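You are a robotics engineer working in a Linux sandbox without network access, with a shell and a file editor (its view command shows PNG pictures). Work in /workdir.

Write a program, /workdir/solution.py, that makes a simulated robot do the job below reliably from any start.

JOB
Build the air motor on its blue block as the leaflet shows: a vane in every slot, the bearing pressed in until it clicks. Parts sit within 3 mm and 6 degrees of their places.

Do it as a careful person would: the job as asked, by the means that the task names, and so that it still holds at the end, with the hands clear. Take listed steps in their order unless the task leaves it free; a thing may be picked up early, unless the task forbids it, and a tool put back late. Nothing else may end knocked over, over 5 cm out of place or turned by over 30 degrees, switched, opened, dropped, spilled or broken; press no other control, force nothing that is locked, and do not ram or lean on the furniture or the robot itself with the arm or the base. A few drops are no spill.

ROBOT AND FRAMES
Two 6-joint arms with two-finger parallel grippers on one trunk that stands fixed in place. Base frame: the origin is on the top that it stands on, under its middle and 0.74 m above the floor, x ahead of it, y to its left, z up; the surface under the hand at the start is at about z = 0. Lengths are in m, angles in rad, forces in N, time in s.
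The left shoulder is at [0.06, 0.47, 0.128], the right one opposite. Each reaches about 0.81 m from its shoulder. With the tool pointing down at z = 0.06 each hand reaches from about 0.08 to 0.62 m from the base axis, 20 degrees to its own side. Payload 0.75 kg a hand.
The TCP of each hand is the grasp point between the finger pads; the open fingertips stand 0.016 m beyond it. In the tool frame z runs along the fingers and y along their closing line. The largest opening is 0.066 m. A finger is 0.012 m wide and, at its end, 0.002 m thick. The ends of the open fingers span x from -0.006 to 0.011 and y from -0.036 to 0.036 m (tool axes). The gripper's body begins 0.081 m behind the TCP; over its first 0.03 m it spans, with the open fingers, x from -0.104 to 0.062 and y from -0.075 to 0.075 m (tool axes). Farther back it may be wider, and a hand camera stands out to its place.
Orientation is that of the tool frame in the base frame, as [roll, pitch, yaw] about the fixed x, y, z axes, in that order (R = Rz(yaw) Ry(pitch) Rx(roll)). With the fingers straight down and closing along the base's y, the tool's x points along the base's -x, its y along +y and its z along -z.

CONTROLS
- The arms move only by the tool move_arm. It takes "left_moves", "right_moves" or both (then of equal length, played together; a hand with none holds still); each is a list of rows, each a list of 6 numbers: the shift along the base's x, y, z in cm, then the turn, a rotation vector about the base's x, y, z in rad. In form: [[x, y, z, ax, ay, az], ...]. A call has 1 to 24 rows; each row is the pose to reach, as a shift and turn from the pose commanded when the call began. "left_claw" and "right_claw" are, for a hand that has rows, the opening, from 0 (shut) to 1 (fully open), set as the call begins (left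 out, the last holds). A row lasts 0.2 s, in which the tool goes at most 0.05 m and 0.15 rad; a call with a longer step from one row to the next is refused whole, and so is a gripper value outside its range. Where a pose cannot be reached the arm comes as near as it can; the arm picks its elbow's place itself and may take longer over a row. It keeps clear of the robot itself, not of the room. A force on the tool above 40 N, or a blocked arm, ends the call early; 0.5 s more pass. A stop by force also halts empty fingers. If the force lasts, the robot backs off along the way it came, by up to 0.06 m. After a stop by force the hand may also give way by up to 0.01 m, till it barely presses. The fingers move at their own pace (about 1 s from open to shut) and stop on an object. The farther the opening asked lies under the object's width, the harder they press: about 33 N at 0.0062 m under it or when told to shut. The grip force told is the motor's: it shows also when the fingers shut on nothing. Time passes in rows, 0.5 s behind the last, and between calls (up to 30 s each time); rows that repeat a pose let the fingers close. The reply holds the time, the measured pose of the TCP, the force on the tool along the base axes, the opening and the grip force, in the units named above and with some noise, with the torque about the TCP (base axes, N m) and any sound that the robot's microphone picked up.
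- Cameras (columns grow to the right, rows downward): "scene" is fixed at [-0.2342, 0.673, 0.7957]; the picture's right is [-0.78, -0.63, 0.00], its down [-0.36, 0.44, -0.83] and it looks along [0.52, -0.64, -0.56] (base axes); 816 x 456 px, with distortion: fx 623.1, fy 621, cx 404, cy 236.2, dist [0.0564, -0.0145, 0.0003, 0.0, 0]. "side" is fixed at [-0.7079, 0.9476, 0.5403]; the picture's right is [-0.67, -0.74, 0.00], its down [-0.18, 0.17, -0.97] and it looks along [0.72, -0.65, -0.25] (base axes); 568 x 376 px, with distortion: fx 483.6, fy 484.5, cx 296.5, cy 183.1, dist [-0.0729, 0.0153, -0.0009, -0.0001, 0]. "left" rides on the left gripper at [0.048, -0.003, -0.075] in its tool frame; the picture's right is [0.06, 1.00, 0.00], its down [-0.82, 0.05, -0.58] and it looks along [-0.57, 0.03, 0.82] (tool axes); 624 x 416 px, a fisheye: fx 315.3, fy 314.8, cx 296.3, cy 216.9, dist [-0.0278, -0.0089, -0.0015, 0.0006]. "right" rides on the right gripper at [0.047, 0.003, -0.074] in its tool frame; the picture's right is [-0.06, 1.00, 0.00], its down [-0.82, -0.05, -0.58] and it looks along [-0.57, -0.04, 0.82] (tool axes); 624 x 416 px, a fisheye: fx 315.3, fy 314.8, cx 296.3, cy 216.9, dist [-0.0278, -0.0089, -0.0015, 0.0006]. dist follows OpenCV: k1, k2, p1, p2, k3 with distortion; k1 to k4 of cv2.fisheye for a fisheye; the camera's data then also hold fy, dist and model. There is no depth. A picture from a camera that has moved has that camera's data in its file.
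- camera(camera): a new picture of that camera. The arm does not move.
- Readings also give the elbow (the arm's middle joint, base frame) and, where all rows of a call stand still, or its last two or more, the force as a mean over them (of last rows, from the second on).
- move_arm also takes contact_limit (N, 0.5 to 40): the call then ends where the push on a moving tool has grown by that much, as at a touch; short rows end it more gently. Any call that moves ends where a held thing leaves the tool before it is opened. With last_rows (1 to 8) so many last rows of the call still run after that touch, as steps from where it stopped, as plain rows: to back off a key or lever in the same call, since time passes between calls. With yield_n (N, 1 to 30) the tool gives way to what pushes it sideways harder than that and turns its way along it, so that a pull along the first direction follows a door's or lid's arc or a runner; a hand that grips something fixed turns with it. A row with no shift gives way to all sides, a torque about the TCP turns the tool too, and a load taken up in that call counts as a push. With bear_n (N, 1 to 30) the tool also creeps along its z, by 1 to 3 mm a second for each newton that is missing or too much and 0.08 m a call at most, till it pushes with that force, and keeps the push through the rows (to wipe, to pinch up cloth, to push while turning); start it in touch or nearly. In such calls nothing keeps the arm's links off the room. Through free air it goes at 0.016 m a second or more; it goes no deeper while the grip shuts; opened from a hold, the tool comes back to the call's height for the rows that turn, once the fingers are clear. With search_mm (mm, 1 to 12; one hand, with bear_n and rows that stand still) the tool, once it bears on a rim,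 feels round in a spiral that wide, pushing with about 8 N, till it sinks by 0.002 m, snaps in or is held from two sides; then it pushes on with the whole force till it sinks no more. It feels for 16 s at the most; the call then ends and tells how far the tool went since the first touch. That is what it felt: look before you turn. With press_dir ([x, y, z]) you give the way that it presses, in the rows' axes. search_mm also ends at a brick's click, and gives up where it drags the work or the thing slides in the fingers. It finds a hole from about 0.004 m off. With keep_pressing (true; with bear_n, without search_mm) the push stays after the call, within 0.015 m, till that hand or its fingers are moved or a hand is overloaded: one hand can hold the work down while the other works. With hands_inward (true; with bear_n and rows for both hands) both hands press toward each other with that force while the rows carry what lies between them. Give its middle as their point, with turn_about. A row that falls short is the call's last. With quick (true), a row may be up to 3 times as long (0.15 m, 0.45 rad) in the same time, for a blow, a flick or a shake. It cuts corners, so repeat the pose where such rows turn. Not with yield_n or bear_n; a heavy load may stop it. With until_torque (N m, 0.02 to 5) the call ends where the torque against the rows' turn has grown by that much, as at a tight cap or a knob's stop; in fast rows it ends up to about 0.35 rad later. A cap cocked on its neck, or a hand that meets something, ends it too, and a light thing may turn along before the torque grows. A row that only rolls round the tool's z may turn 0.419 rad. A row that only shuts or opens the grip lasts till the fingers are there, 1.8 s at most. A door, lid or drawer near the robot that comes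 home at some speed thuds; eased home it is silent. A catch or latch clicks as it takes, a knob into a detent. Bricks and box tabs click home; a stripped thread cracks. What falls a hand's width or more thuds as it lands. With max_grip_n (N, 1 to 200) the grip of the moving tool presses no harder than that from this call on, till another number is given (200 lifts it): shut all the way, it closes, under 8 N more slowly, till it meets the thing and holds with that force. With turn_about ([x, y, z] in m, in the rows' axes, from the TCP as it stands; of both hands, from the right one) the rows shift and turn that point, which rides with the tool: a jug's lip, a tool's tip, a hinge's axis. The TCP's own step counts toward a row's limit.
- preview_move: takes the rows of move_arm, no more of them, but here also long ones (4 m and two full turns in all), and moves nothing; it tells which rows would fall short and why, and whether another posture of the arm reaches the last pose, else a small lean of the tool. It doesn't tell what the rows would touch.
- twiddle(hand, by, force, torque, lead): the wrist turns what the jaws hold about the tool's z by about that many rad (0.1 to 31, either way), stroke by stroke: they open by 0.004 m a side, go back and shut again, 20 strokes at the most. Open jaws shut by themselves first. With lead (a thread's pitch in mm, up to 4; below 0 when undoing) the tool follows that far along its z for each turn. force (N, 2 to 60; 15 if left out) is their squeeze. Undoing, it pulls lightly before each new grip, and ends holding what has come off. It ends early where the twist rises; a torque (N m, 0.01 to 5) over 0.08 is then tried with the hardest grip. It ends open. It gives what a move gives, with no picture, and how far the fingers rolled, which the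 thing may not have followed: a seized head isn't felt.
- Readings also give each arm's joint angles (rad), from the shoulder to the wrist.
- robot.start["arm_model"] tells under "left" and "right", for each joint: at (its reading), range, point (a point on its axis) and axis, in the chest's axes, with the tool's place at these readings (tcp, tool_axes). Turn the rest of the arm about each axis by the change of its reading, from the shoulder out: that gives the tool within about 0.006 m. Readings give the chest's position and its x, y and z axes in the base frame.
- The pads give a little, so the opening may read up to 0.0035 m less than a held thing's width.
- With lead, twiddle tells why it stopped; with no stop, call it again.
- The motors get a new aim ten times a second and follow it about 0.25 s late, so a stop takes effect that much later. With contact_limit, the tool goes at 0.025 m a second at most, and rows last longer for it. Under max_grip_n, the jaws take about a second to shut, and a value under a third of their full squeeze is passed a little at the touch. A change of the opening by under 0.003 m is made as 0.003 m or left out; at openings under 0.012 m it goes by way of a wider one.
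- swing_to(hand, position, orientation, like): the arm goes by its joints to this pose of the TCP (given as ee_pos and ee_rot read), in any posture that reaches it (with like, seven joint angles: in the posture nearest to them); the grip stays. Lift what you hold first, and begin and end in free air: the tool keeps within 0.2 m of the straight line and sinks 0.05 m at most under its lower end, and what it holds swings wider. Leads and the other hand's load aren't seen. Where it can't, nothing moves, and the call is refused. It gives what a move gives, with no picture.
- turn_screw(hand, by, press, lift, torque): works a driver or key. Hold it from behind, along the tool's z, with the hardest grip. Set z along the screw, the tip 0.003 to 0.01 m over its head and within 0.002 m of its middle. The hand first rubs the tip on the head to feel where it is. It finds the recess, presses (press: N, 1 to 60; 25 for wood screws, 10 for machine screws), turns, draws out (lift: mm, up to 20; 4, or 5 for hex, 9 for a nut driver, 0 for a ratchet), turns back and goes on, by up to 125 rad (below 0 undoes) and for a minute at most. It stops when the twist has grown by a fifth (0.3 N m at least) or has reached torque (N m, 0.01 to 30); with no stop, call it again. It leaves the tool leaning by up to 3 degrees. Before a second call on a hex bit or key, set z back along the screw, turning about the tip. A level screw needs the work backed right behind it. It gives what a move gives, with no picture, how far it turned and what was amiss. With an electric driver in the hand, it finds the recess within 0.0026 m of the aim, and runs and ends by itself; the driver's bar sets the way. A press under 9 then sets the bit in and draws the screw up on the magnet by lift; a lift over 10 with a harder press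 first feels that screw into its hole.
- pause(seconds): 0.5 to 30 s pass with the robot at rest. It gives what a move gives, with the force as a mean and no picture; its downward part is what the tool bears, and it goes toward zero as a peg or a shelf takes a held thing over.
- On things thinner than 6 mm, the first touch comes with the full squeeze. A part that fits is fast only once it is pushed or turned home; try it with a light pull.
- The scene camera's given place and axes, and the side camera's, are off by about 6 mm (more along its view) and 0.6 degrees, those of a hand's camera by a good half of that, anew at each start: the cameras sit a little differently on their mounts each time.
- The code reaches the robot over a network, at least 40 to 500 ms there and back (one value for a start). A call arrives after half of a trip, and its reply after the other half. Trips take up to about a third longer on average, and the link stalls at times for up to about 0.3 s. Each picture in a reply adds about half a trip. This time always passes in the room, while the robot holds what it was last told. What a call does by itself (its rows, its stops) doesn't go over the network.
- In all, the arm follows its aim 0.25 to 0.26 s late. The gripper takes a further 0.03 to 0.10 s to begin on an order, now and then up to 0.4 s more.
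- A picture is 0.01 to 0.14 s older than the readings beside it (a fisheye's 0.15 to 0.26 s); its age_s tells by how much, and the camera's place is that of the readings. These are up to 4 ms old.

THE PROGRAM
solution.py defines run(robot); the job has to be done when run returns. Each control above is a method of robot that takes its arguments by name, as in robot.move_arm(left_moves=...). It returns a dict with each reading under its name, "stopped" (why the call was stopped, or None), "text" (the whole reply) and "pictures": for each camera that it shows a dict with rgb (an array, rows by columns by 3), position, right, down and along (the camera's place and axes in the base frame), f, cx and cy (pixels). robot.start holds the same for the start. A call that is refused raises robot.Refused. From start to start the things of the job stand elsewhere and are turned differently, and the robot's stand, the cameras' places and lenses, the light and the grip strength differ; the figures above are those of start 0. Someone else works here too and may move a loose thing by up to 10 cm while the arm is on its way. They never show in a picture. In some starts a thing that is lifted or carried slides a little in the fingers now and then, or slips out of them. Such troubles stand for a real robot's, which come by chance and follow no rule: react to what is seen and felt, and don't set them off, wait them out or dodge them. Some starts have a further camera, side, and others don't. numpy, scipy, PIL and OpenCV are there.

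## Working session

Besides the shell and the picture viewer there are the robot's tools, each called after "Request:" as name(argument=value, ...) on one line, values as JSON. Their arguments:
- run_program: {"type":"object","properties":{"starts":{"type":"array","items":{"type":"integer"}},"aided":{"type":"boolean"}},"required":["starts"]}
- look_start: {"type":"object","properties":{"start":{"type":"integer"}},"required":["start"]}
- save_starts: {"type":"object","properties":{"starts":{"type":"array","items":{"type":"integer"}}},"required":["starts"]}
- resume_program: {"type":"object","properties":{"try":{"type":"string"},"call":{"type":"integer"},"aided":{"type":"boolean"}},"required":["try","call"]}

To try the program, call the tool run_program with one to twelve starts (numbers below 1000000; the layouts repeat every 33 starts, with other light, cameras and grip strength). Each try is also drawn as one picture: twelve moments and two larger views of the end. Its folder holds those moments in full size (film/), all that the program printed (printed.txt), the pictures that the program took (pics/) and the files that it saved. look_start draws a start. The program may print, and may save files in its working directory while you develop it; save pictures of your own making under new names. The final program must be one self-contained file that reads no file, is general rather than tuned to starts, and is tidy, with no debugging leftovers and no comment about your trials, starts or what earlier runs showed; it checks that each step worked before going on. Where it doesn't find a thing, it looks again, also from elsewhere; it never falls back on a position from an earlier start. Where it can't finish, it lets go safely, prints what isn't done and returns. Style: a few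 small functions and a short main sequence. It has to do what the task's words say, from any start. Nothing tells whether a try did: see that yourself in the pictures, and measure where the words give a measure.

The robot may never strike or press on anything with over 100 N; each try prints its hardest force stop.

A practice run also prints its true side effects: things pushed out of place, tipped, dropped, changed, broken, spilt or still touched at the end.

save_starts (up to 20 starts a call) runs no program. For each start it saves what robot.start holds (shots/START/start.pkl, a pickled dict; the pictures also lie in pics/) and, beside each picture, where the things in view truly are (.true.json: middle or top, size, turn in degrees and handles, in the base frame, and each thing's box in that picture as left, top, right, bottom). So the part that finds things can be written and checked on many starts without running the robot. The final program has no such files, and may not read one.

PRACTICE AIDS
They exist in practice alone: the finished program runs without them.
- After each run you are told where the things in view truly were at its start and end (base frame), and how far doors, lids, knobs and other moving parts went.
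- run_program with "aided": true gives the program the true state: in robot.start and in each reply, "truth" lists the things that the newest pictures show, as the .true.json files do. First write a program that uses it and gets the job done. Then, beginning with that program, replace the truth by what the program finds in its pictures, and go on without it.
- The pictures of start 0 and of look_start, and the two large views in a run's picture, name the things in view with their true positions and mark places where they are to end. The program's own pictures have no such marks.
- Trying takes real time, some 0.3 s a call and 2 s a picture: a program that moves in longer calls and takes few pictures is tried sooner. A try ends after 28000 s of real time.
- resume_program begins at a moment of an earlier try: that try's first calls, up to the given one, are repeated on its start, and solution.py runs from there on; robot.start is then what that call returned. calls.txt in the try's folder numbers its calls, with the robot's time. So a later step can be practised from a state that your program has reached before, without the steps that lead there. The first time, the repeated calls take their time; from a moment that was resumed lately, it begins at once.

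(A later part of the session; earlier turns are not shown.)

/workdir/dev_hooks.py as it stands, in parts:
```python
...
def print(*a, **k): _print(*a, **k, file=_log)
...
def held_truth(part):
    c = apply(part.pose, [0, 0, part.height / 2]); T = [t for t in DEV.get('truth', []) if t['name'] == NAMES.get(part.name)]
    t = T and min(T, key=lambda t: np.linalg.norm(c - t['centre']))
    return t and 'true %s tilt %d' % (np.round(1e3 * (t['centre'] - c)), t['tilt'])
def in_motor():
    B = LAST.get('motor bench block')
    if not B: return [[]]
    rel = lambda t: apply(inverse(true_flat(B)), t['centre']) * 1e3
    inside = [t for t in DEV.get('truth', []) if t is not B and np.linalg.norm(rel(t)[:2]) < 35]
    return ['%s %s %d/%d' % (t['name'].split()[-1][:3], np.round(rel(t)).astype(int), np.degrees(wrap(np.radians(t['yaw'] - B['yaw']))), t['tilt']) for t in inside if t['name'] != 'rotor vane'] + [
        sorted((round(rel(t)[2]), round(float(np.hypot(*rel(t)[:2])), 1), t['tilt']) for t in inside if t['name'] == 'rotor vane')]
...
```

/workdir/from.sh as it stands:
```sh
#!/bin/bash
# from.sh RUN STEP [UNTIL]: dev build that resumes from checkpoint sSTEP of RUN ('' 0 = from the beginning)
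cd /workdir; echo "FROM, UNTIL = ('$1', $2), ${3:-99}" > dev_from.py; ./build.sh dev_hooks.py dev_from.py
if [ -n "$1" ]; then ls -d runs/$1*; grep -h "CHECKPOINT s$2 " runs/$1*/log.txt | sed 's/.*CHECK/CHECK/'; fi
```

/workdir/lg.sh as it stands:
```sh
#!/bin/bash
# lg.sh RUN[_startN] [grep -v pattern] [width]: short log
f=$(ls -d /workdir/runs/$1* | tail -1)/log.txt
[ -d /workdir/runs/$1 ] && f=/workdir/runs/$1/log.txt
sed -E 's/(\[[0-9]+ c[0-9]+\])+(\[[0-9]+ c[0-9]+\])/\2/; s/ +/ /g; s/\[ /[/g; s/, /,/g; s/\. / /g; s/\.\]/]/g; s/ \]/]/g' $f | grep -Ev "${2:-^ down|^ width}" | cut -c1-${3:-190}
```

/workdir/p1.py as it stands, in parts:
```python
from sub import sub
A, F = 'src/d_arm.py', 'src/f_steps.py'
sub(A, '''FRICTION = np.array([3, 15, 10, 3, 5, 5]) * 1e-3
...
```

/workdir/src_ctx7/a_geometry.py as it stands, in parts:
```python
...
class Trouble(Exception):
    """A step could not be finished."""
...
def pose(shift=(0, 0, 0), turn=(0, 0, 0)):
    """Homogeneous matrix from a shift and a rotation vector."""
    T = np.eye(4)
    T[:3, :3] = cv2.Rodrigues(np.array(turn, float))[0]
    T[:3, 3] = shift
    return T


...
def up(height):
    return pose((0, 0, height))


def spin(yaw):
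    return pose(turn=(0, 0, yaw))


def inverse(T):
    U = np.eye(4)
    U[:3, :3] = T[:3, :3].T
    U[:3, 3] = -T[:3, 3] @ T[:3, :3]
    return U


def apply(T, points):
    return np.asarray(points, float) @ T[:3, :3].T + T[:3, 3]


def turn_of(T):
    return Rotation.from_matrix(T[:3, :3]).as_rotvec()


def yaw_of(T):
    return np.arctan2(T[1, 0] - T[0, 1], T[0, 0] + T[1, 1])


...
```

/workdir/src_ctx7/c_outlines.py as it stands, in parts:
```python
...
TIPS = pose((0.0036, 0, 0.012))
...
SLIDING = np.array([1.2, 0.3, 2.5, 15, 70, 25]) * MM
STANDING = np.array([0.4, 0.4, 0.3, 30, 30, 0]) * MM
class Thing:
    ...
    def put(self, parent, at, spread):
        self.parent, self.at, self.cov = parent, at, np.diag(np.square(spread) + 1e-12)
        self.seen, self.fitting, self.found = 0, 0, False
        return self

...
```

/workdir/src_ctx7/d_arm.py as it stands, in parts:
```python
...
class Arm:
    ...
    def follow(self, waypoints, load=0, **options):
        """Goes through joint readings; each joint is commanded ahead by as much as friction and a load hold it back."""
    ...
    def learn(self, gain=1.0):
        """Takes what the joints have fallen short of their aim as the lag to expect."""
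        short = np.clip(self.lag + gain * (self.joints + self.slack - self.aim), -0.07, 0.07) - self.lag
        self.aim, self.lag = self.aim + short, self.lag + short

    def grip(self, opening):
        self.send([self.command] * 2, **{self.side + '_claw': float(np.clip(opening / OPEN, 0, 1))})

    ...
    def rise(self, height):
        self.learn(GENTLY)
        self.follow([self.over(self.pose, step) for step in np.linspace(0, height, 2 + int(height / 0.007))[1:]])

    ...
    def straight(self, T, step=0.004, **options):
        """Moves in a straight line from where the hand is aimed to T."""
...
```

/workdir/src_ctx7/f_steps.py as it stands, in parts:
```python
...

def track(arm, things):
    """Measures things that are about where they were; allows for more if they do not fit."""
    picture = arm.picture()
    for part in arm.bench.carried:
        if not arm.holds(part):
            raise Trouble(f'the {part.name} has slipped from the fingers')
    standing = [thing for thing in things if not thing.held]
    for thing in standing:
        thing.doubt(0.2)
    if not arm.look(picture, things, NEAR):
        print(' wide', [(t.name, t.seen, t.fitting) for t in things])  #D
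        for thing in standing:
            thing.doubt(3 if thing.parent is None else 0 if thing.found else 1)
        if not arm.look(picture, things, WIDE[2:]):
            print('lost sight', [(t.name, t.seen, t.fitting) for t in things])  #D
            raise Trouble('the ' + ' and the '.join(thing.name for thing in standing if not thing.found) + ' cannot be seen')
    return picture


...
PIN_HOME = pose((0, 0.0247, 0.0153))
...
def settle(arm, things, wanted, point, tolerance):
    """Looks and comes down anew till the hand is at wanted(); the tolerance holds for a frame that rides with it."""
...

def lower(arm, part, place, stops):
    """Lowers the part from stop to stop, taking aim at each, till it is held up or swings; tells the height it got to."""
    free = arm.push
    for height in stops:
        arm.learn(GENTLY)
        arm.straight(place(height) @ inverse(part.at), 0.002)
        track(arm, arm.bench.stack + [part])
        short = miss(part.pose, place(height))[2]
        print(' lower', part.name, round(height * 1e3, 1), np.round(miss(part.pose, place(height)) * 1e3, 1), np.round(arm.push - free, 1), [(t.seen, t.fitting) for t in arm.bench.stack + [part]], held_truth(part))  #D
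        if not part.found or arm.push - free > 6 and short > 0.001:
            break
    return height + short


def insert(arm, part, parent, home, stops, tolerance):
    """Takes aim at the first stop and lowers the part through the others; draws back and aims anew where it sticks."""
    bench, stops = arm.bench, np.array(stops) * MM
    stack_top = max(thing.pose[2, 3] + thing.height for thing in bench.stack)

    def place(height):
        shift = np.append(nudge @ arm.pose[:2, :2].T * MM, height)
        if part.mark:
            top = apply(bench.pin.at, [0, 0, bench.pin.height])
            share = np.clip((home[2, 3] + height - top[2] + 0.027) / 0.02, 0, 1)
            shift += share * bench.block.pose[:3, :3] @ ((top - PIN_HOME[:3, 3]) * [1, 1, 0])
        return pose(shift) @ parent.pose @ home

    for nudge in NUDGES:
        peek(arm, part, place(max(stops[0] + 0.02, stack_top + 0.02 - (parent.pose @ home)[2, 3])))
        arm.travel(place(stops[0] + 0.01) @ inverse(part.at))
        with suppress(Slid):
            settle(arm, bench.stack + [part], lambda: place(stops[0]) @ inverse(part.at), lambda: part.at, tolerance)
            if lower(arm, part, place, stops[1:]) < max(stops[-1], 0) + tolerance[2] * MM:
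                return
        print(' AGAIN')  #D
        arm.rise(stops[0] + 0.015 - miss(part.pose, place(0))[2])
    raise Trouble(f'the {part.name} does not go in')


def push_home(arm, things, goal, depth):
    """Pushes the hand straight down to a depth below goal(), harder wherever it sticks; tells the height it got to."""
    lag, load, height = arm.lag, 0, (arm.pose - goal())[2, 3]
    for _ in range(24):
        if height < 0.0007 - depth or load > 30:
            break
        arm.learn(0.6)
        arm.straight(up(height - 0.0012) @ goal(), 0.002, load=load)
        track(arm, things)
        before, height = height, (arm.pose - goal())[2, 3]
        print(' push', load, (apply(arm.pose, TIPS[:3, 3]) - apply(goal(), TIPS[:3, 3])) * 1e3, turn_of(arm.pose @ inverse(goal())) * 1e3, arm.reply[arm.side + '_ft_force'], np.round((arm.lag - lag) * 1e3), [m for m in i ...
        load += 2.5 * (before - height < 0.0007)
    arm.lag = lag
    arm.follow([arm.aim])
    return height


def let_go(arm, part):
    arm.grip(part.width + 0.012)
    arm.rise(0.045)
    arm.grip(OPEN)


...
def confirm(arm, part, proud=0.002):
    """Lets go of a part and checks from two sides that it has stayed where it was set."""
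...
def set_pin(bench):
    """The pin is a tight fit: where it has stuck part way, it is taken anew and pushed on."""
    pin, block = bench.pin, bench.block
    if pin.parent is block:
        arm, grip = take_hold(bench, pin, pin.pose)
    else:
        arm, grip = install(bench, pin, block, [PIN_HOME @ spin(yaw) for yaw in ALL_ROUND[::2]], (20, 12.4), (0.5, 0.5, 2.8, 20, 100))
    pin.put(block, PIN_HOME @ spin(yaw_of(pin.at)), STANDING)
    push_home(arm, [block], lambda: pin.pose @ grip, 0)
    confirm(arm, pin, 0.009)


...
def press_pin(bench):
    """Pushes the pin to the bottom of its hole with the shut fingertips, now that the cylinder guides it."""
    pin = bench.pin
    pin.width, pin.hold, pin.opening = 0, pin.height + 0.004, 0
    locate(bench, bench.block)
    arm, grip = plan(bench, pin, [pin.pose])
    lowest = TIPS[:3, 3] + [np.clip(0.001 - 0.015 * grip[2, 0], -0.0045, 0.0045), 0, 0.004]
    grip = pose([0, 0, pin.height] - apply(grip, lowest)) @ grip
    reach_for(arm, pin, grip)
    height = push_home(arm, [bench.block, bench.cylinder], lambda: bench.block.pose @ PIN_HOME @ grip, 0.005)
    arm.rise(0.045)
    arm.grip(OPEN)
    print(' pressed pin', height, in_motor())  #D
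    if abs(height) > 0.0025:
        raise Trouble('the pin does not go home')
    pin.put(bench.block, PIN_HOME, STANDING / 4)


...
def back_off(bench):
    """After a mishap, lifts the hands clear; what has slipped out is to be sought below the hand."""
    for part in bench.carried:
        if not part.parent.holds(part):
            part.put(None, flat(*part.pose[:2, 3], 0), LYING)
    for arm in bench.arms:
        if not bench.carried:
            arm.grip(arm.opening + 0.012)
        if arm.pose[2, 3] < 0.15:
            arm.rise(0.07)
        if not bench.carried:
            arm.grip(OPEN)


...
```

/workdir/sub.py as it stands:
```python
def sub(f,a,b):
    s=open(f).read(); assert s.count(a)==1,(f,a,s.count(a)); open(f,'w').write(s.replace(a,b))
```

```bash
cd /workdir && cat > p8a.py <<'EOF'
from sub import sub
F = 'src/f_steps.py'
sub(F, '''def lower(arm, part, place, stops):
    """Lowers the part from stop to stop, taking aim at each, till it is held up or swings; tells the height it got to."""
    free = arm.push
''', '''def lower(arm, things, place, stops):
    """Lowers the last of the things from stop to stop, taking aim at each, till it is held up or swings; tells its height."""
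    part, free = things[-1], arm.push
''')
sub(F, '''        track(arm, arm.bench.stack + [part])
        short = miss''', '''        track(arm, things)
        short = miss''')
sub(F, "[(t.seen, t.fitting) for t in arm.bench.stack + [part]], held_truth(part))  #D", "[(t.seen, t.fitting) for t in things], held_truth(part))  #D")
sub(F, '''    stack_top = max(thing.pose[2, 3] + thing.height for thing in bench.stack)
''', '''    stack_top = max(thing.pose[2, 3] + thing.height for thing in bench.stack)
    things = [thing for thing in bench.stack if not (part.mark and thing is bench.pin)] + [part]
''')
sub(F, '''            settle(arm, bench.stack + [part], lambda: place(stops[0])''', '''            settle(arm, things, lambda: place(stops[0])''')
sub(F, "if lower(arm, part, place, stops[1:])", "if lower(arm, things, place, stops[1:])")
sub(F, '''def push_home(arm, things, goal, depth):
    """Pushes the hand straight down to a depth below goal(), harder wherever it sticks; tells the height it got to."""
    lag, load, height = arm.lag, 0, (arm.pose - goal())[2, 3]
    for _ in range(24):
        if height < 0.0007 - depth or load > 30:
            break
        arm.learn(0.6)
''', '''def push_home(arm, things, goal, most):
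    """Pushes the hand straight down till it stalls at goal(), with up to most newtons; tells the height it got to."""
    lag, load, height = arm.lag, 0, (arm.pose - goal())[2, 3]
    for _ in range(28):
        arm.learn(0.6)
''')
sub(F, '''        load += 2.5 * (before - height < 0.0007)
    arm.lag = lag
    arm.follow([arm.aim])
    return height
''', '''        load += 2.5 * (before - height < 0.0007)
        if load > most or height < -0.003 or height < 0.001 and before - height < 0.0004 and load > 7:
            break
    arm.lag = lag
    for _ in range(2):
        arm.straight(up(height) @ goal())
        track(arm, things)
        arm.learn(0.6)
        print(' eased', (apply(arm.pose, TIPS[:3, 3]) - apply(goal(), TIPS[:3, 3])) * 1e3, turn_of(arm.pose @ inverse(goal())) * 1e3, arm.reply[arm.side + '_ft_force'], [m for m in in_motor() if 'pin' in m])  #D
    return height
''')
sub(F, '''    """The pin is a tight fit: where it has stuck part way, it is taken anew and pushed on."""
''', '''    """Starts the pin in its tight hole, as far as the grip on it allows; one that stands askew is taken anew."""
''')
sub(F, '''    pin.put(block, PIN_HOME @ spin(yaw_of(pin.at)), STANDING)
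    push_home(arm, [block], lambda: pin.pose @ grip, 0)
    confirm(arm, pin, 0.009)
''', '''    home = PIN_HOME @ spin(yaw_of(pin.at))
    height = push_home(arm, [block], lambda: block.pose @ home @ grip, 10)
    if height > 0.013:
        pin.put(arm, inverse(grip), SLIDING)
        raise Trouble('the pin does not enter its hole')
    pin.put(block, up(max(height, 0)) @ home, STANDING)
    confirm(arm, pin, 0.007)
''')
sub(F, "lambda: bench.block.pose @ PIN_HOME @ grip, 0.005)", "lambda: bench.block.pose @ PIN_HOME @ grip, 30)")
sub(F, '''    for arm in bench.arms:
        if not bench.carried:
            arm.grip(arm.opening + 0.012)
        if arm.pose[2, 3] < 0.15:
            arm.rise(0.07)
''', '''    for arm in bench.arms:
        if not bench.carried:
            arm.grip(arm.opening + 0.012)
        if arm.pose[2, 3] < 0.15:
            with suppress(Trouble):
                arm.rise(0.07)
''')
EOF
cat sub.py; PYTHONPATH=. python p8a.py && ./from.sh '' 0 && echo ok
```

```text
def sub(f,a,b):
    s=open(f).read(); assert s.count(a)==1,(f,a,s.count(a)); open(f,'w').write(s.replace(a,b))
ok
```

Request:
run_program(starts=[7], aided=true)

```text
start 7: the program ran to its end; ended at 1117 s after 660 calls; force stops 0; side effects: none; picture: runs/046_start7/film.png
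truly, at the start (base frame, m): motor bench block middle [0.382, -0.178, 0.017], turned 57.0 degrees; motor cylinder middle [0.178, 0.049, 0.023], turned -100.0 degrees; dowel pin middle [0.267, 0.173, 0.039], turned -81.0 degrees; motor rotor middle [0.193, -0.074, 0.042], turned 34.0 degrees; rotor vane middle [0.158, -0.187, 0.028], turned -1.0 degrees; rotor vane middle [0.157, -0.223, 0.028], turned -1.0 degrees; rotor vane middle [0.157, -0.259, 0.028], turned -1.0 degrees; rotor vane middle [0.156, -0.295, 0.028], turned -1.0 degrees; rotor vane middle [0.155, -0.331, 0.028], turned -1.0 degrees; rotor vane middle [0.155, -0.367, 0.028], turned -1.0 degrees; front end plate middle [0.401, -0.385, 0.006], turned -40.0 degrees; ball bearing middle [0.318, -0.466, 0.004], turned -165.0 degrees; vane holder middle [0.156, -0.277, 0.009], turned -91.0 degrees; rotor holder middle [0.261, 0.21, 0.01], turned -81.0 degrees; fuse stand middle [0.275, 0.79, 0.007], turned 0.0 degrees
truly, at the end (base frame, m): motor bench block middle [0.382, -0.178, 0.017], turned 57.0 degrees; motor cylinder middle [0.381, -0.178, 0.053], turned 55.0 degrees; dowel pin middle [0.361, -0.164, 0.048], turned 179.0 degrees; motor rotor middle [0.382, -0.177, 0.061], turned -2.0 degrees; rotor vane middle [0.395, -0.178, 0.052], turned 178.0 degrees; rotor vane middle [0.375, -0.165, 0.052], turned -63.0 degrees; rotor vane middle [0.367, -0.177, 0.052], turned -3.0 degrees; rotor vane middle [0.389, -0.192, 0.052], turned -62.0 degrees; rotor vane middle [0.389, -0.166, 0.052], turned -122.0 degrees; rotor vane middle [0.373, -0.192, 0.052], turned -125.0 degrees; front end plate middle [0.382, -0.177, 0.081], turned 56.0 degrees; ball bearing middle [0.382, -0.177, 0.085], turned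 -146.0 degrees; fuse stand middle [0.275, 0.79, 0.007], turned 0.0 degrees; vane holder middle [0.157, -0.274, 0.009], turned -91.0 degrees
```

View /workdir/runs/046_start7/film.png

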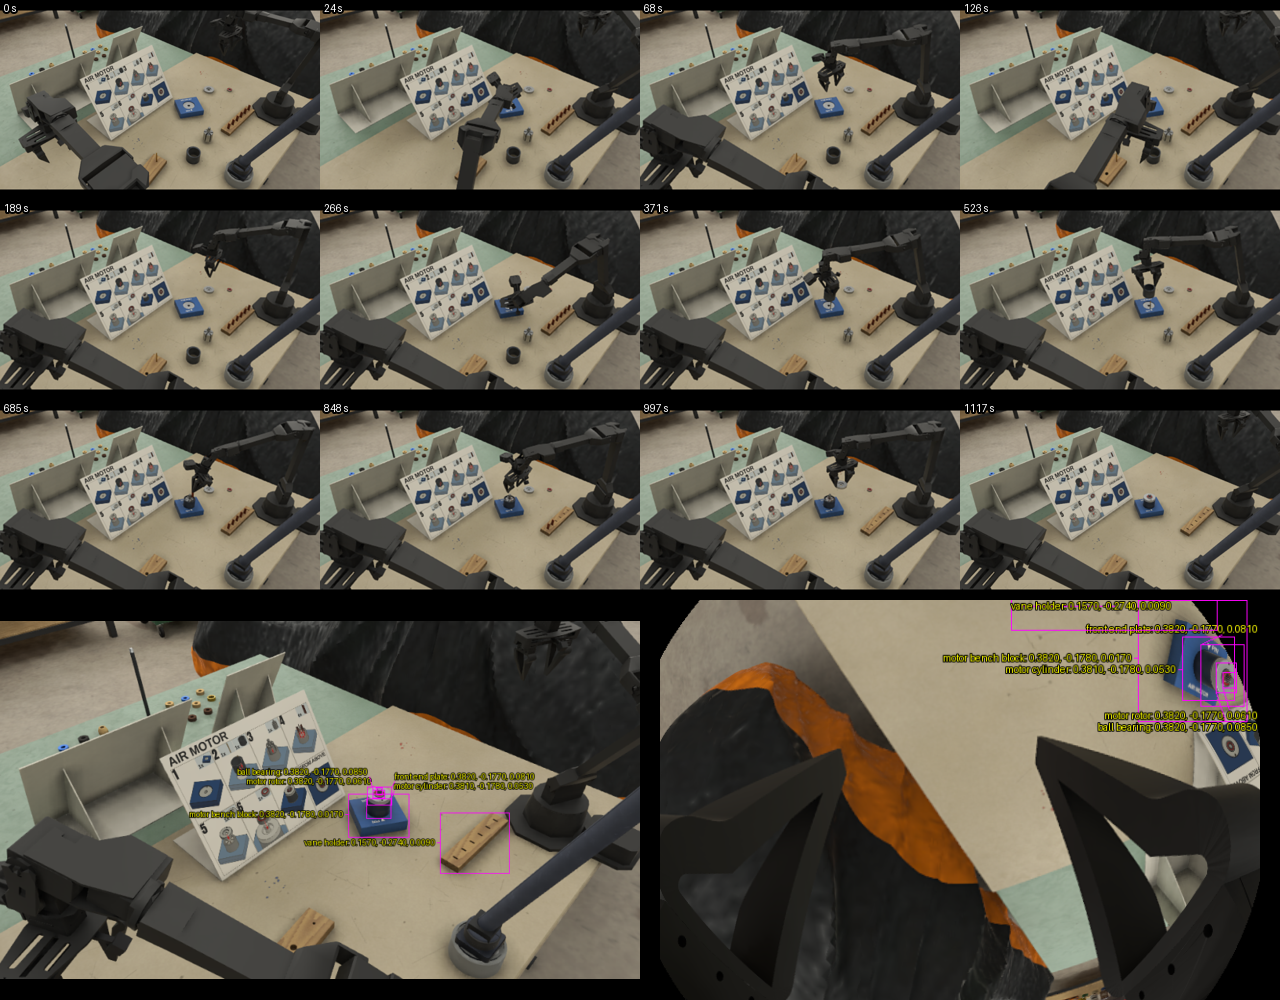

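```bash
cd /workdir && ./lg.sh 046_start7 '^CHECK|calibrate| width| settle| guesses| round| seek' 170 | cut -c1-170
```

```text
STEP overview
overview leaflet None
overview block true-off [-9 -10] 87
overview leaflet None
overview block true-off [-9 -10] 87
STEP get_bearings
[13 c35] spot block True 149 149 [-1.12 1.39] true-off [2 1] -1
leaflet true-off [8 -5] -1
STEP find_parts
seek vane holder [(77,2),(57,7),(57,33),(54,33),(47,53)]
[14 c70] spot vane holder True 83 80 [1.08 1.36] true-off [3 1] 180
seek pin stand [(73,2),(70,2),(59,1),(46,20),(42,32)]
[15 c73] spot pin stand True 91 90 [5.13 -2.2] true-off [4 -0] 0
seek cylinder [(62,2),(60,4),(50,3),(49,2),(47,4)]
[16 c75] spot cylinder True 134 117 [0.96 0.08] true-off [3 1] -1
seek front plate [(79,4),(77,2),(75,4),(28,348),(25,341)]
[17 c79] spot front plate True 92 92 [0.12 0.48] true-off [4 1] -1
seek rotor [(79,2),(73,1),(64,3),(64,1),(63,1)]
[18 c81] spot rotor True 132 112 [-0.33 1.15] true-off [2 1] 0
seek bearing [(89,3),(87,3),(84,2),(82,3),(32,537)]
[19 c84] spot bearing True 78 78 [0.47 0.12] true-off [3 1] 165
STEP set_pin
[20 c87] spot pin stand True 88 87 [0.39 -0.06] true-off [5 -0] 0
plan pin right 2.51 lean 0.75 [1.26 0.78 1.15 -0.09 0.48 0.13] [1.12 0.42 1.74 -0.8 1.26 2.09]
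[24 c100] held 49 47 [-0.07 0.08 0.28 1.73 0.78] true [-4 0 -0] tilt 1
[25 c103] peek pin 50 49 [0.01 0.06 -0.59 6.14 0.36] true [-2 -1 -1] tilt 2 
[30 c113] lower pin 12.4 [-0 -0 1.7 8 3.8] 6.0 [(126,90),(41,33)] true [-2 -1 -2] tilt 1
[31 c115] push 0 [0.22 0.34 13.21] [-3.86 -4.89 7.32] [0.9,7.1,11.5] [2 -1 -0 -4 4 -1] ['pin [0 25 61] 123/1']
[32 c117] push 0.0 [0.3 0.3 12.85] [-1.78 -6.21 5.27] [1.1,5.0,10.5] [3 -1 1 -8 3 -1] ['pin [0 25 60] 122/1']
[33 c119] push 2.5 [-0.11 -0.05 12] [3.41 -1.66 -3.15] [0.0,-2.1,12.1] [5 -2 3 -13 2 0] ['pin [0 25 59] 122/0']
[34 c121] push 2.5 [-0.07 -0.08 11.89] [3.73 -1.78 -4.63] [-1.9,-3.6,11.4] [5 -3 3 -13 2 3] ['pin [0 25 59] 122/0']
[35 c123] push 5.0 [0.02 -0.28 10.29] [11.5 4.51 -7.7] [1.3,-2.4,14.5] [5 -4 3 -12 3 5] ['pin [-1 25 57] 122/1']
[36 c125] push 5.0 [0.05 -0.48 9.19] [10.15 6.88 -10.15] [0.2,-4.4,15.4] [2 -6 4 -7 -0 7] ['pin [-1 25 57] 122/1']
[37 c127] push 5.0 [0.11 -0.35 9.15] [8.5 7.79 -6.66] [1.7,1.5,16.4] [-1 -8 3 0 -2 7] ['pin [-1 25 57] 122/0']
[38 c129] push 7.5 [0.01 -0.26 8.78] [7.56 -0.15 -2.74] [3.3,2.7,21.2] [-4 -11 2 7 -3 4] ['pin [0 25 56] 122/0']
[39 c131] push 10.0 [-0.08 -0.14 8.04] [6.4 1.03 -0.32] [4.0,-0.3,23.7] [-4 -14 4 8 -6 5] ['pin [0 25 55] 122/0']
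[40 c133] push 10.0 [-0.13 -0.12 6.86] [6.72 1.34 -1.47] [2.0,-5.2,21.6] [-5 -17 6 9 -8 6] ['pin [0 25 54] 122/0']
[41 c135] push 10.0 [-0.13 -0.27 5.65] [6.76 1.63 -4.67] [1.4,-4.6,22.9] [-6 -18 7 11 -11 8] ['pin [-1 25 53] 122/0']
[42 c137] push 10.0 [-0.03 -0.33 3.9] [0.31 2.81 -1] [0.6,-8.4,21.7] [-7 -20 8 14 -13 10] ['pin [0 25 51] 122/0']
[43 c139] push 10.0 [0.04 -0.25 2.88] [-3.34 3.04 1.48] [0.3,-7.7,22.0] [-8 -20 9 15 -14 9] ['pin [0 25 50] 122/1']
[44 c141] push 10.0 [0.01 -0.22 1.52] [-4.95 2.97 1.17] [1.5,-8.0,21.6] [-8 -20 8 16 -12 5] ['pin [0 25 49] 122/1']
[45 c143] push 10.0 [-0.01 0.04 0.41] [-1.8 0.82 -1.47] [4.2,0.7,25.4] [-9 -19 6 17 -11 2] ['pin [0 25 48] 122/1']
[46 c145] push 10.0 [0.02 0.03 0.38] [-1.91 -0.13 -0.42] [3.8,1.0,27.0] [-9 -18 4 18 -8 1] ['pin [0 25 48] 122/1']
[47 c147] eased [0.06 -0.01 0.39] [-3.61 -0.21 7.19] [5.2,9.3,-1.6] ['pin [0 25 48] 122/1']
[48 c149] eased [0.02 -0.03 0.39] [-2.67 -0.91 6.64] [3.4,6.3,-0.8] ['pin [0 25 48] 122/1']
[50 c155] placed pin [-0.15 0.21 3.65 14.93 0.06] [(98,86),(31,22)] ['pin [0 25 48] 122/1',[]]
STEP set_cylinder
[51 c160] spot cylinder True 134 119 [0.08 0.23] true-off [3 1] -1
plan cylinder right 0.59 lean 0.15 [1.41 0.69 1.16 -0.16 1.27 -1.75] [0.67 0.41 1.53 0.13 1.3 0.96]
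 held 87 46 [-0.1 0.29 0.23 7.79 2552.7] true [-2 -1 -0] tilt 1
 peek cylinder 88 44 [-0.06 0.11 -0.08 3.39 1396.71] true [-2 -2 -1] tilt 1 (45,44,array([1.27,26.33,86.8]))
 peek cylinder 83 45 [0.41 0.55 -0.3 10.33 854.66] true [-2 -1 -1] tilt 1 (47,43,array([1.53,26.78,87.83]))
[66 c191] lower cylinder 56.3 [-0.1 -0.1 -0.1 3.9 -0.2] -1.7 [(48,48),(83,43)] true [-2 -1 -2] tilt 1
[67 c193] lower cylinder 51.8 [-0.1 0.1 0.4 1.8 -1] -0.4 [(48,47),(83,46)] true [-2 -1 -1] tilt 1
[68 c195] lower cylinder 46.3 [2.4 0.2 5 8.7 -0.1] 12.7 [(58,56),(83,41)] true [-2 -1 -1] tilt 1
 AGAIN
[71 c198] peek cylinder 92 49 [0.67 0.2 -3.71 14.56 -1739.49] true [-2 -2 -1] tilt 1 (45,41,array([1.63,27.02,87.13]))
 peek cylinder 91 47 [0.1 -0.05 0.04 3.22 -18.92] true [-1 -1 -1] tilt 1 (45,35,array([2.02,26.62,86.03]))
[75 c203] AGAIN
[78 c206] peek cylinder 93 46 [0.17 -0.86 -5.48 24.05 -401.82] true [-2 -1 -1] tilt 1 (45,45,array([1.17,24.82,85.57]))
 peek cylinder 93 50 [-0.06 0.03 -0.02 1.55 25.39] true [-3 -1 -2] tilt 1 (43,42,array([1.98,25.28,83.42]))
[83 c214] lower cylinder 56.3 [-0.2 0.5 -0.2 2.6 0.5] 0.1 [(49,49),(93,46)] true [-2 -2 -1] tilt 0
[84 c216] lower cylinder 51.8 [-0.6 0.6 -0.3 2.4 -0.2] 1.1 [(49,49),(93,44)] true [-3 -1 -0] tilt 0
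[85 c218] lower cylinder 46.3 [1.7 0.1 4.7 10.2 1.4] 6.1 [(48,48),(93,46)] true [-2 -1 -0] tilt 0
 AGAIN
 peek cylinder 91 41 [-0.16 0.3 0.13 8.33 1237.11] true [-3 -1 -1] tilt 1 (43,41,array([3.43,25.15,83.02]))
[90 c223] peek cylinder 93 51 [0.52 0.75 -6.12 24.48 897.24] true [-2 -1 -2] tilt 2 (43,42,array([3.56,25.06,83.03]))
[96 c236] lower cylinder 56.3 [-0.2 0.7 0.8 2.1 3.1] -0.6 [(58,52),(93,44)] true [-2 -1 -1] tilt 1
[97 c238] lower cylinder 51.8 [0.5 0.4 2.3 6.3 2.7] 0.3 [(62,58),(93,43)] true [-2 -1 -1] tilt 1
[98 c240] lower cylinder 46.3 [0.9 0.3 4.1 8.9 4.4] 11.8 [(65,62),(93,46)] true [-2 -1 0] tilt 2
 AGAIN
 peek cylinder 94 50 [0.22 0.33 0.16 9.21 95.87] true [-2 -1 -1] tilt 1 (43,42,array([4.08,25.68,82.74]))
[104 c251] lower cylinder 56.3 [0.5 0.7 1.1 2.9 0.8] 4.4 [(57,57),(94,50)] true [-3 -1 0] tilt 1
[105 c253] lower cylinder 51.8 [-0.8 0.9 -0.6 5.5 1.2] 3.1 [(61,61),(94,50)] true [-2 -1 0] tilt 1
[106 c255] lower cylinder 46.3 [0.4 0.6 3.2 1.7 1.8] 15.7 [(66,62),(94,46)] true [-3 -1 -0] tilt 2
 AGAIN
 peek cylinder 94 49 [0.28 0.12 0.25 8.11 -3058.48] true [-2 -1 -2] tilt 1 (43,42,array([4.3 ,25.78,82.49]))
[113 c269] lower cylinder 56.3 [0.7 -0.1 -0.2 2.5 2.4] 0.4 [(54,54),(94,52)] true [-2 -1 -1] tilt 2
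[114 c271] lower cylinder 51.8 [-0.7 0.1 -0.1 4.2 3.5] 0.1 [(55,55),(94,47)] true [-2 -1 -0] tilt 2
[115 c273] lower cylinder 46.3 [3.3 -0.9 3.9 16.2 0.6] 9.9 [(59,57),(94,29)] true [-3 -2 0] tilt 4
 AGAIN
 peek cylinder 95 67 [-1.71 0.22 1.18 36.76 -1736.88] true [-3 -1 -1] tilt 5 (43,42,array([4.2 ,26.05,82.35]))
[122 c286] lower cylinder 56.3 [0.1 0.4 3.1 2.2 0.8] 0.0 [(56,56),(95,68)] true [-1 -1 -1] tilt 3
[123 c288] lower cylinder 51.8 [0.3 0.7 1.2 0.8 -2.3] 0.1 [(60,60),(95,69)] true [-1 -1 -1] tilt 3
[124 c290] lower cylinder 46.3 [-0.9 0.7 0.1 1.2 -0.6] 1.0 [(61,60),(95,68)] true [-2 -1 -1] tilt 3
[125 c292] lower cylinder 34.0 [-0.1 0.2 3.4 4.7 3.4] 5.0 [(63,63),(95,69)] true [-2 -2 -1] tilt 2
[126 c294] lower cylinder 26.0 [-0.3 0.1 -1.8 3.6 1.7] 0.5 [(64,64),(95,70)] true [-3 -2 -2] tilt 1
[127 c296] lower cylinder 18.0 [-0.4 0.2 -1 6.1 -2.8] -0.9 [(68,67),(95,63)] true [-3 -2 -0] tilt 1
[128 c298] lower cylinder 9.0 [-0.4 -0.2 -0.6 2.3 -4.5] 0.1 [(72,72),(95,67)] true [-3 -1 -1] tilt 1
[129 c300] lower cylinder 2.0 [-0.2 -0.5 -0.2 1.8 -2.7] 0.0 [(72,72),(95,63)] true [-2 -1 -0] tilt 1
[130 c302] lower cylinder -3.0 [-0 -1.2 2.6 4.7 -1.1] 5.2 [(72,71),(95,54)] true [-3 -1 -0] tilt 0
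[132 c308] placed cylinder [-0.32 0.29 -0.31 0.19 1.64] [(74,74),(11,10),(102,84)] ['cyl [-1 1 53] -2/0','pin [0 25 48] 122/1',[]]
STEP press_pin
[133 c310] spot block True 158 115 [0.32 -0.44] true-off [3 1] -1
plan pin right 0.42 lean 0.0 [0.79 0.31 1.59 -0.01 1.26 1.13] [0.79 0.31 1.59 -0.01 1.26 1.13]
[137 c320] push 0 [-1.11 0.31 -0.54] [0.11 -1.78 3.4] [-4.7,-2.2,6.0] [0 -2 2 0 -1 -1] ['pin [0 25 48] 122/1']
[138 c322] push 2.5 [-0.62 0.25 -0.49] [1.92 -2.71 5.86] [-6.3,-2.7,8.6] [2 -4 3 -0 -1 -2] ['pin [0 25 48] 122/1']
[139 c324] push 5.0 [-0.57 0.09 -0.56] [3.38 -2.99 2.63] [-5.4,-3.0,13.8] [3 -7 5 -1 -1 -4] ['pin [0 25 48] 122/0']
[140 c326] eased [0.26 -0.14 -0] [-0.03 1.34 -4.39] [-8.2,-7.5,-1.3] ['pin [0 25 48] 122/0']
[141 c328] eased [0.25 -0.14 -0] [0.06 1.43 -3.94] [-5.9,-7.0,0.5] ['pin [0 25 48] 122/0']
 pressed pin -0.0005516935243224108 ['cyl [-1 1 53] -2/0','pin [0 25 48] 122/0',[]]
STEP set_rotor
[142 c332] spot rotor True 126 90 [0.01 -1.76] true-off [2 -1] -1
plan rotor right 1.12 lean 0.0 [1.24 0.3 1.67 -0 1.19 0.41] [0.73 0.33 1.55 -0 1.28 0.54]
 held 84 69 [-0.16 0.04 -0.54 12.07 17.02] true [-2 0 -2] tilt 1
[147 c345] peek rotor 85 74 [0.07 -0.01 -0.23 0.85 1.74] true [-1 -1 -5] tilt 1 
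[150 c351] lower rotor 49.0 [-0.7 0 0.3 2.6 2.9] -0.3 [(59,59),(13,13),(76,61),(85,67)] true [-1 -1 -5] tilt 0
[151 c353] lower rotor 40.0 [-0.5 0.2 -0.2 2.3 2.6] -0.6 [(59,59),(13,13),(78,64),(65,51)] true [-2 -1 -5] tilt 0
[152 c355] lower rotor 28.0 [-0.4 0.3 -0.1 2.9 2.6] -0.9 [(61,61),(13,11),(79,64),(61,43)] true [-2 -1 -6] tilt 0
[153 c357] lower rotor 16.0 [-0.9 -0.2 0.1 3 2.6] -1.0 [(59,59),(13,12),(80,70),(57,41)] true [-1 -1 -5] tilt 1
[154 c359] lower rotor 9.0 [-1.1 -0.4 0.2 3.9 3] -0.3 [(58,58),(13,10),(82,73),(55,40)] true [-1 -1 -5] tilt 1
[155 c361] lower rotor 2.0 [-0.4 0.3 1.5 1.4 -2.7] 4.3 [(57,57),(13,13),(86,71),(55,32)] true [-1 -1 -4] tilt 1
[156 c363] lower rotor -3.0 [-0.3 0.9 6.4 6.1 2] 13.4 [(56,56),(13,12),(86,71),(54,37)] true [-1 -2 -4] tilt 1
[158 c369] placed rotor [-0.01 -0.29 0.38 0.17 6.07] [(69,69),(13,12),(115,91),(96,90)] ['cyl [-1 1 53] -2/0','pin [0 25 48] 122/0','rot [0 0 61] -59/0',[]]
STEP square_rotor
STEP set_vane
 slot costs [inf 4.11 inf inf inf 3.3 inf 2.86 inf 2.71 inf 2.91] [0,1,2,3,4,5,6,7,8,9,10,11]
[159 c371] spot vane holder True 83 75 [-0.37 4.41] true-off [3 6] 180
plan vane right 2.66 lean 0.45 [0.52 -0.23 2.53 0.23 1.26 -2.7] [0.66 0.03 2 0.22 0.71 -0.46]
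[160 c375] wide [('vane holder',91,62),('vane',40,0)]
[164 c383] held 42 42 [1.13 -0.35 -0.06 26.77 0.5] true [-4 -1 -0] tilt 1
[165 c386] peek vane 42 42 [0.1 -0.05 -0.07 2.05 -2.17] true [-3 -1 -2] tilt 2 
[170 c396] lower vane 41.0 [0 0.3 -0 2.9 -0.4] 0.0 [(51,51),(13,13),(92,62),(66,50),(27,21)] true [-2 -1 -1] tilt 2
[171 c398] lower vane 32.0 [0.4 0.2 -0.5 3.7 0.9] -0.1 [(52,50),(13,13),(82,53),(51,32),(18,14)] true [-2 -2 -1] tilt 2
[172 c402] ends [-5.5 -5.5 -5.5 -5.5 16.1 -5.5] [(52,16.6,0)]
STEP set_vane
 slot costs [inf 3.08 inf inf inf 2.58 inf 2.33 inf 2.13 inf 2.31] [0,1,2,3,4,5,6,7,10,11]
[173 c404] spot vane holder True 83 75 [-1.13 4.44] true-off [2 6] 180
plan vane right 2.28 lean 0.3 [0.74 -0.27 2.51 0.22 1.14 -2.49] [0.57 0.28 1.63 0.31 1.24 -1.57]
[178 c418] held 41 41 [0.7 -0.27 -0.02 16.86 -1.06] true [-2 -2 -1] tilt 1
[179 c421] peek vane 41 41 [0 -0.14 -0.09 3.85 -1.64] true [-3 -1 -2] tilt 2 
[185 c433] lower vane 41.0 [0.8 -0.3 1.1 4 -3.9] 1.0 [(56,56),(13,11),(105,85),(93,65),(15,15)] true [-3 -1 -2] tilt 1
[186 c435] lower vane 32.0 [0.8 0.1 0.8 6.5 -4.1] 0.3 [(53,53),(13,12),(104,87),(92,68),(6,5)] true [-3 -1 -1] tilt 1
[187 c439] ends [-5.5 -5.5 -5.5 -5.5 16.5 -5.5] [(52,13.0,0),(52,16.6,0)]
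[188 c441] ends [-5.5 13.3 -5.5 -5.5 16.9 -5.5] [(52,13.0,0),(52,16.6,0)]
STEP set_vane
 slot costs [3.04 2.95 4.03 4.09 2.65 2.46 2.49 2.18 2.13 1.96 2.31 2.15] [0,1,4,5,6,7,10,11]
[189 c443] spot vane holder True 84 76 [-0.42 4.5] true-off [2 5] 180
plan vane right 2.13 lean 0.3 [0.85 -0.18 2.42 0.25 1.12 -2.4] [0.57 0.28 1.62 0.31 1.24 -1.56]
[193 c455] held 41 40 [0.37 -0.15 0.11 6.17 -5.55] true [-2 -3 -0] tilt 1
[194 c457] peek vane 41 41 [0 -0.04 -0.04 0.18 -5] true [-2 -1 -2] tilt 2 
[197 c463] lower vane 41.0 [-0.1 0.2 -0 1.8 -4.4] 1.2 [(63,58),(0,0),(75,51),(56,40),(26,20)] true [-2 -2 -1] tilt 1
[198 c465] lower vane 32.0 [-0.3 0.2 0.7 4 -3.5] 0.9 [(63,58),(0,0),(71,44),(45,34),(19,12)] true [-2 -2 -0] tilt 1
[199 c469] ends [-5.5 13.7 -5.5 -5.5 16.5 16.9] [(52,13.0,0),(52,15.7,0),(52,16.6,0)]
STEP set_vane
 slot costs [2.71 2.89 4 3.82 2.26 2.43 1.97 2.14 1.72 1.9 1.89 2.07] [0,1,4,5,6,7]
[200 c471] spot vane holder True 82 79 [0.66 -0.94] true-off [2 1] 180
plan vane right 1.98 lean 0.3 [1.38 -0.24 2.49 -0.39 0.9 1.66] [0.87 0.17 1.78 -0.28 1.05 1.06]
[204 c482] held 40 40 [-0.58 -0 0.14 7.78 -5.65] true [-2 -1 -0] tilt 0
[205 c484] peek vane 41 41 [-0.08 0.02 -0.07 1.79 -3.3] true [-2 -2 -1] tilt 1 
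[208 c490] lower vane 41.0 [-0 -0.3 -0.1 2.6 1.7] -0.7 [(61,58),(13,10),(82,67),(54,45),(26,20)] true [-3 -1 -1] tilt 1
[209 c492] lower vane 32.0 [-0.4 -0.2 -0.3 4.3 0.2] -0.6 [(60,57),(13,11),(75,59),(45,38),(17,12)] true [-3 -1 -0] tilt 1
[210 c496] ends [-5.5 13.3 -5.5 14.5 16.5 15.3] [(52,13.0,0),(52,15.0,0),(52,15.7,0),(52,16.6,0)]
STEP set_vane
 slot costs [2.72 2.86 3.96 3.81 2.21 2.35 1.92 2.06 1.71 1.85 1.92 2.06] [0,1,4,5]
[211 c498] spot vane holder True 82 79 [0.67 1.17] true-off [3 2] 180
plan vane right 2.21 lean 0.3 [1.4 -0.13 2.37 -0.39 0.91 1.68] [0.89 0.4 1.43 -0.28 1.46 2.06]
[215 c509] held 40 39 [-0.93 -0.07 0.08 16.7 -3] true [-3 -2 -1] tilt 0
[216 c511] peek vane 40 40 [-0.18 -0.03 -0.16 3.94 -1.71] true [-3 -1 -1] tilt 0 
[221 c521] lower vane 41.0 [0.2 0.4 0.4 0.3 1.8] 0.4 [(68,58),(13,11),(76,61),(50,45),(26,23)] true [-3 -1 -1] tilt 1
[222 c523] lower vane 32.0 [0.2 0 -0.5 2.5 -0.6] 0.6 [(70,59),(13,13),(68,57),(45,41),(17,12)] true [-2 -1 -0] tilt 1
[223 c527] ends [-5.5 13.3 14.5 13.7 16.5 -5.5] [(52,13.0,0),(52,14.8,0),(52,15.0,0),(52,15.7,0),(52,16.6,0)]
STEP set_vane
 slot costs [2.69 2.81 3.93 3.8 2.15 2.27 1.89 2.01 1.71 1.83 1.91 2.03] [0,1]
[224 c530] spot vane holder True 85 77 [0.48 4.68] true-off [2 6] 180
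plan vane right 2.69 lean 0.3 [1.42 -0.01 2.23 -0.38 0.93 1.69] [0.63 0.5 1.27 0.18 1.62 -2.46]
[225 c533] wide [('vane holder',96,78),('vane',40,0)]
[229 c541] held 42 41 [-0.4 0.44 0.13 10.6 0.05] true [-2 -1 -0] tilt 1
[230 c544] peek vane 42 41 [0.01 0.03 -0.03 1.17 -2.22] true [-2 -2 -2] tilt 1 
[234 c552] lower vane 41.0 [-0.1 0 -0.3 0.6 1.5] -0.2 [(75,65),(0,0),(75,64),(56,47),(27,21)] true [-2 -1 -0] tilt 0
[235 c554] lower vane 32.0 [0.1 0.5 -0.1 0.7 -2.6] 2.1 [(76,64),(0,0),(69,60),(46,40),(19,18)] true [-1 -0 -1] tilt 1
[236 c558] ends [14.5 13.7 14.1 -5.5 16.5 16.1] [(52,13.0,0),(52,13.0,0),(52,14.8,0),(52,15.0,0),(52,15.7,0),(52,16.6,0)]
STEP check_vanes
[237 c561] spot block True 159 105 [0.66 0.34] true-off [3 1] -1
[238 c562] ends [12.9 12.1 13.7 14.1 16.9 15.7] [(52,13.0,0),(52,13.0,0),(52,14.8,0),(52,15.0,0),(52,15.7,0),(52,16.6,0)]
[239 c564] ends [13.7 13.7 14.9 14.5 16.9 15.7] [(52,13.0,0),(52,13.0,0),(52,14.8,0),(52,15.0,0),(52,15.7,0),(52,16.6,0)]
[240 c566] ends [12.1 13.7 14.5 14.9 16.5 15.7] [(52,13.0,0),(52,13.0,0),(52,14.8,0),(52,15.0,0),(52,15.7,0),(52,16.6,0)]
STEP set_plate
[241 c568] spot front plate True 92 92 [0.38 0.35] true-off [4 1] -1
plan front plate right 1.03 lean 0.0 [0.24 0.21 2.05 -0 0.9 2.27] [0.73 0.33 1.57 -0.01 1.25 1.06]
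[247 c580] held 83 64 [0.21 -0.99 -1.68 12.51 -6.81] true [-3 -0 2] tilt 0
 peek front plate 82 61 [-0.05 0.14 0.47 10.63 43.08] true [-3 -1 -0] tilt 2 (13,13,array([0.26,24.8 ,82.98]))
 peek front plate 82 65 [-0.06 0.16 0.23 8.79 -9.69] true [-3 -0 -0] tilt 1 (13,13,array([0.47,24.78,82.94]))
[256 c595] lower front plate 23.0 [0.2 -0.1 -0.6 0.6 -0.9] -0.2 [(49,47),(40,30),(0,0),(82,65)] true [-3 -1 -1] tilt 1
[257 c597] lower front plate 16.0 [-0.2 -0 0.1 0.4 -0.9] -0.6 [(52,52),(37,27),(14,10),(82,65)] true [-3 -0 -1] tilt 1
[258 c599] lower front plate 11.0 [-0 -0.1 -0.6 1.8 -0.2] -0.7 [(52,51),(36,25),(16,15),(82,71)] true [-3 -0 0] tilt 1
[259 c601] lower front plate 7.0 [-0.3 0 -0.1 1.3 0.4] -1.3 [(61,59),(33,16),(18,16),(82,72)] true [-3 -1 -0] tilt 1
[260 c603] lower front plate 3.0 [-0 -0.1 0.7 1.5 0.3] 0.1 [(60,59),(33,21),(20,18),(82,72)] true [-3 -1 -0] tilt 1
[261 c605] lower front plate -3.0 [0.1 -0.1 2.6 3.3 -2.3] 9.1 [(60,57),(34,24),(22,18),(78,58)] true [-3 -1 -0] tilt 0
[263 c611] placed front plate [0.54 0.39 -0.01 0.08 0.06] [(70,68),(0,0),(36,24),(22,18),(85,84)] ['cyl [-1 1 53] -2/0','pin [0 25 48] 122/1','rot [-1 1 61] -58/0','pla [
STEP set_bearing
[264 c613] spot bearing True 78 78 [0.73 -0.1] true-off [4 1] 165
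plan bearing right 1.7 lean 0.0 [0.02 -0.02 2.38 -0 0.8 -0.23] [0.74 0.33 1.54 -0.01 1.29 0.03]
[268 c624] held 78 73 [0.07 -0.02 0.28 6.2 -0.11] true [-3 -0 0] tilt 0
[269 c626] peek bearing 77 76 [-0.12 -0.04 -0.11 2.65 -0.05] true [-2 -0 -2] tilt 1 
[272 c632] lower bearing 13.0 [-0.3 0.4 -0.5 3.1 -0.3] 0.5 [(61,59),(0,0),(33,25),(0,0),(63,52),(77,75)] true [-3 -2 -1] tilt 0
[273 c634] lower bearing 7.0 [-0.5 0.3 0.9 5.1 -1.4] 0.8 [(60,59),(0,0),(33,22),(14,13),(60,49),(77,73)] true [-2 -1 -1] tilt 0
[274 c636] lower bearing 3.0 [-0.5 0.3 -0.7 2.6 -2.4] 0.8 [(59,57),(0,0),(33,23),(18,9),(57,44),(65,60)] true [-3 -1 -1] tilt 1
[276 c642] placed bearing [0.12 0.57 0.2 0.15 -0] [(74,70),(0,0),(36,23),(18,16),(77,72),(66,65)] ['cyl [-1 1 53] -2/0','pin [0 25 48] 122/1','rot [-1 1 61] -58/0','pla [
STEP press_bearing
[277 c644] spot block True 158 103 [0.12 0.32] true-off [2 2] -1
plan rotor right 1.81 lean 0.0 [0.74 0.32 1.52 -0 1.32 0.02] [0.74 0.32 1.52 -0 1.32 0.02]
 press 6 [0.18 1.49 -6.43 8.3 -3.04] [1.3,0.6,10.3] None
 press 12 [0.4 1.83 -6.63 10.29 -4.05] [1.7,2.2,16.0] None
 press 18 [0.74 2.15 -6.62 15.28 -5.09] [2.5,2.2,22.5] None
SOUND heard: snap
 press 24 [1.69 3 -7.41 27.31 -5.19] [0.3,-0.2,27.5] snap
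END 660 1234 cam 255 move 906 cpu 76 ['cyl [-1 1 53] -2/0','pin [0 25 48] 122/1','rot [1 1 61] -58/0','pla [1 1 81] 0/0','bea [1 1 85] 157/0',[(52,13.0,0),(52,13.9,0),(52
```

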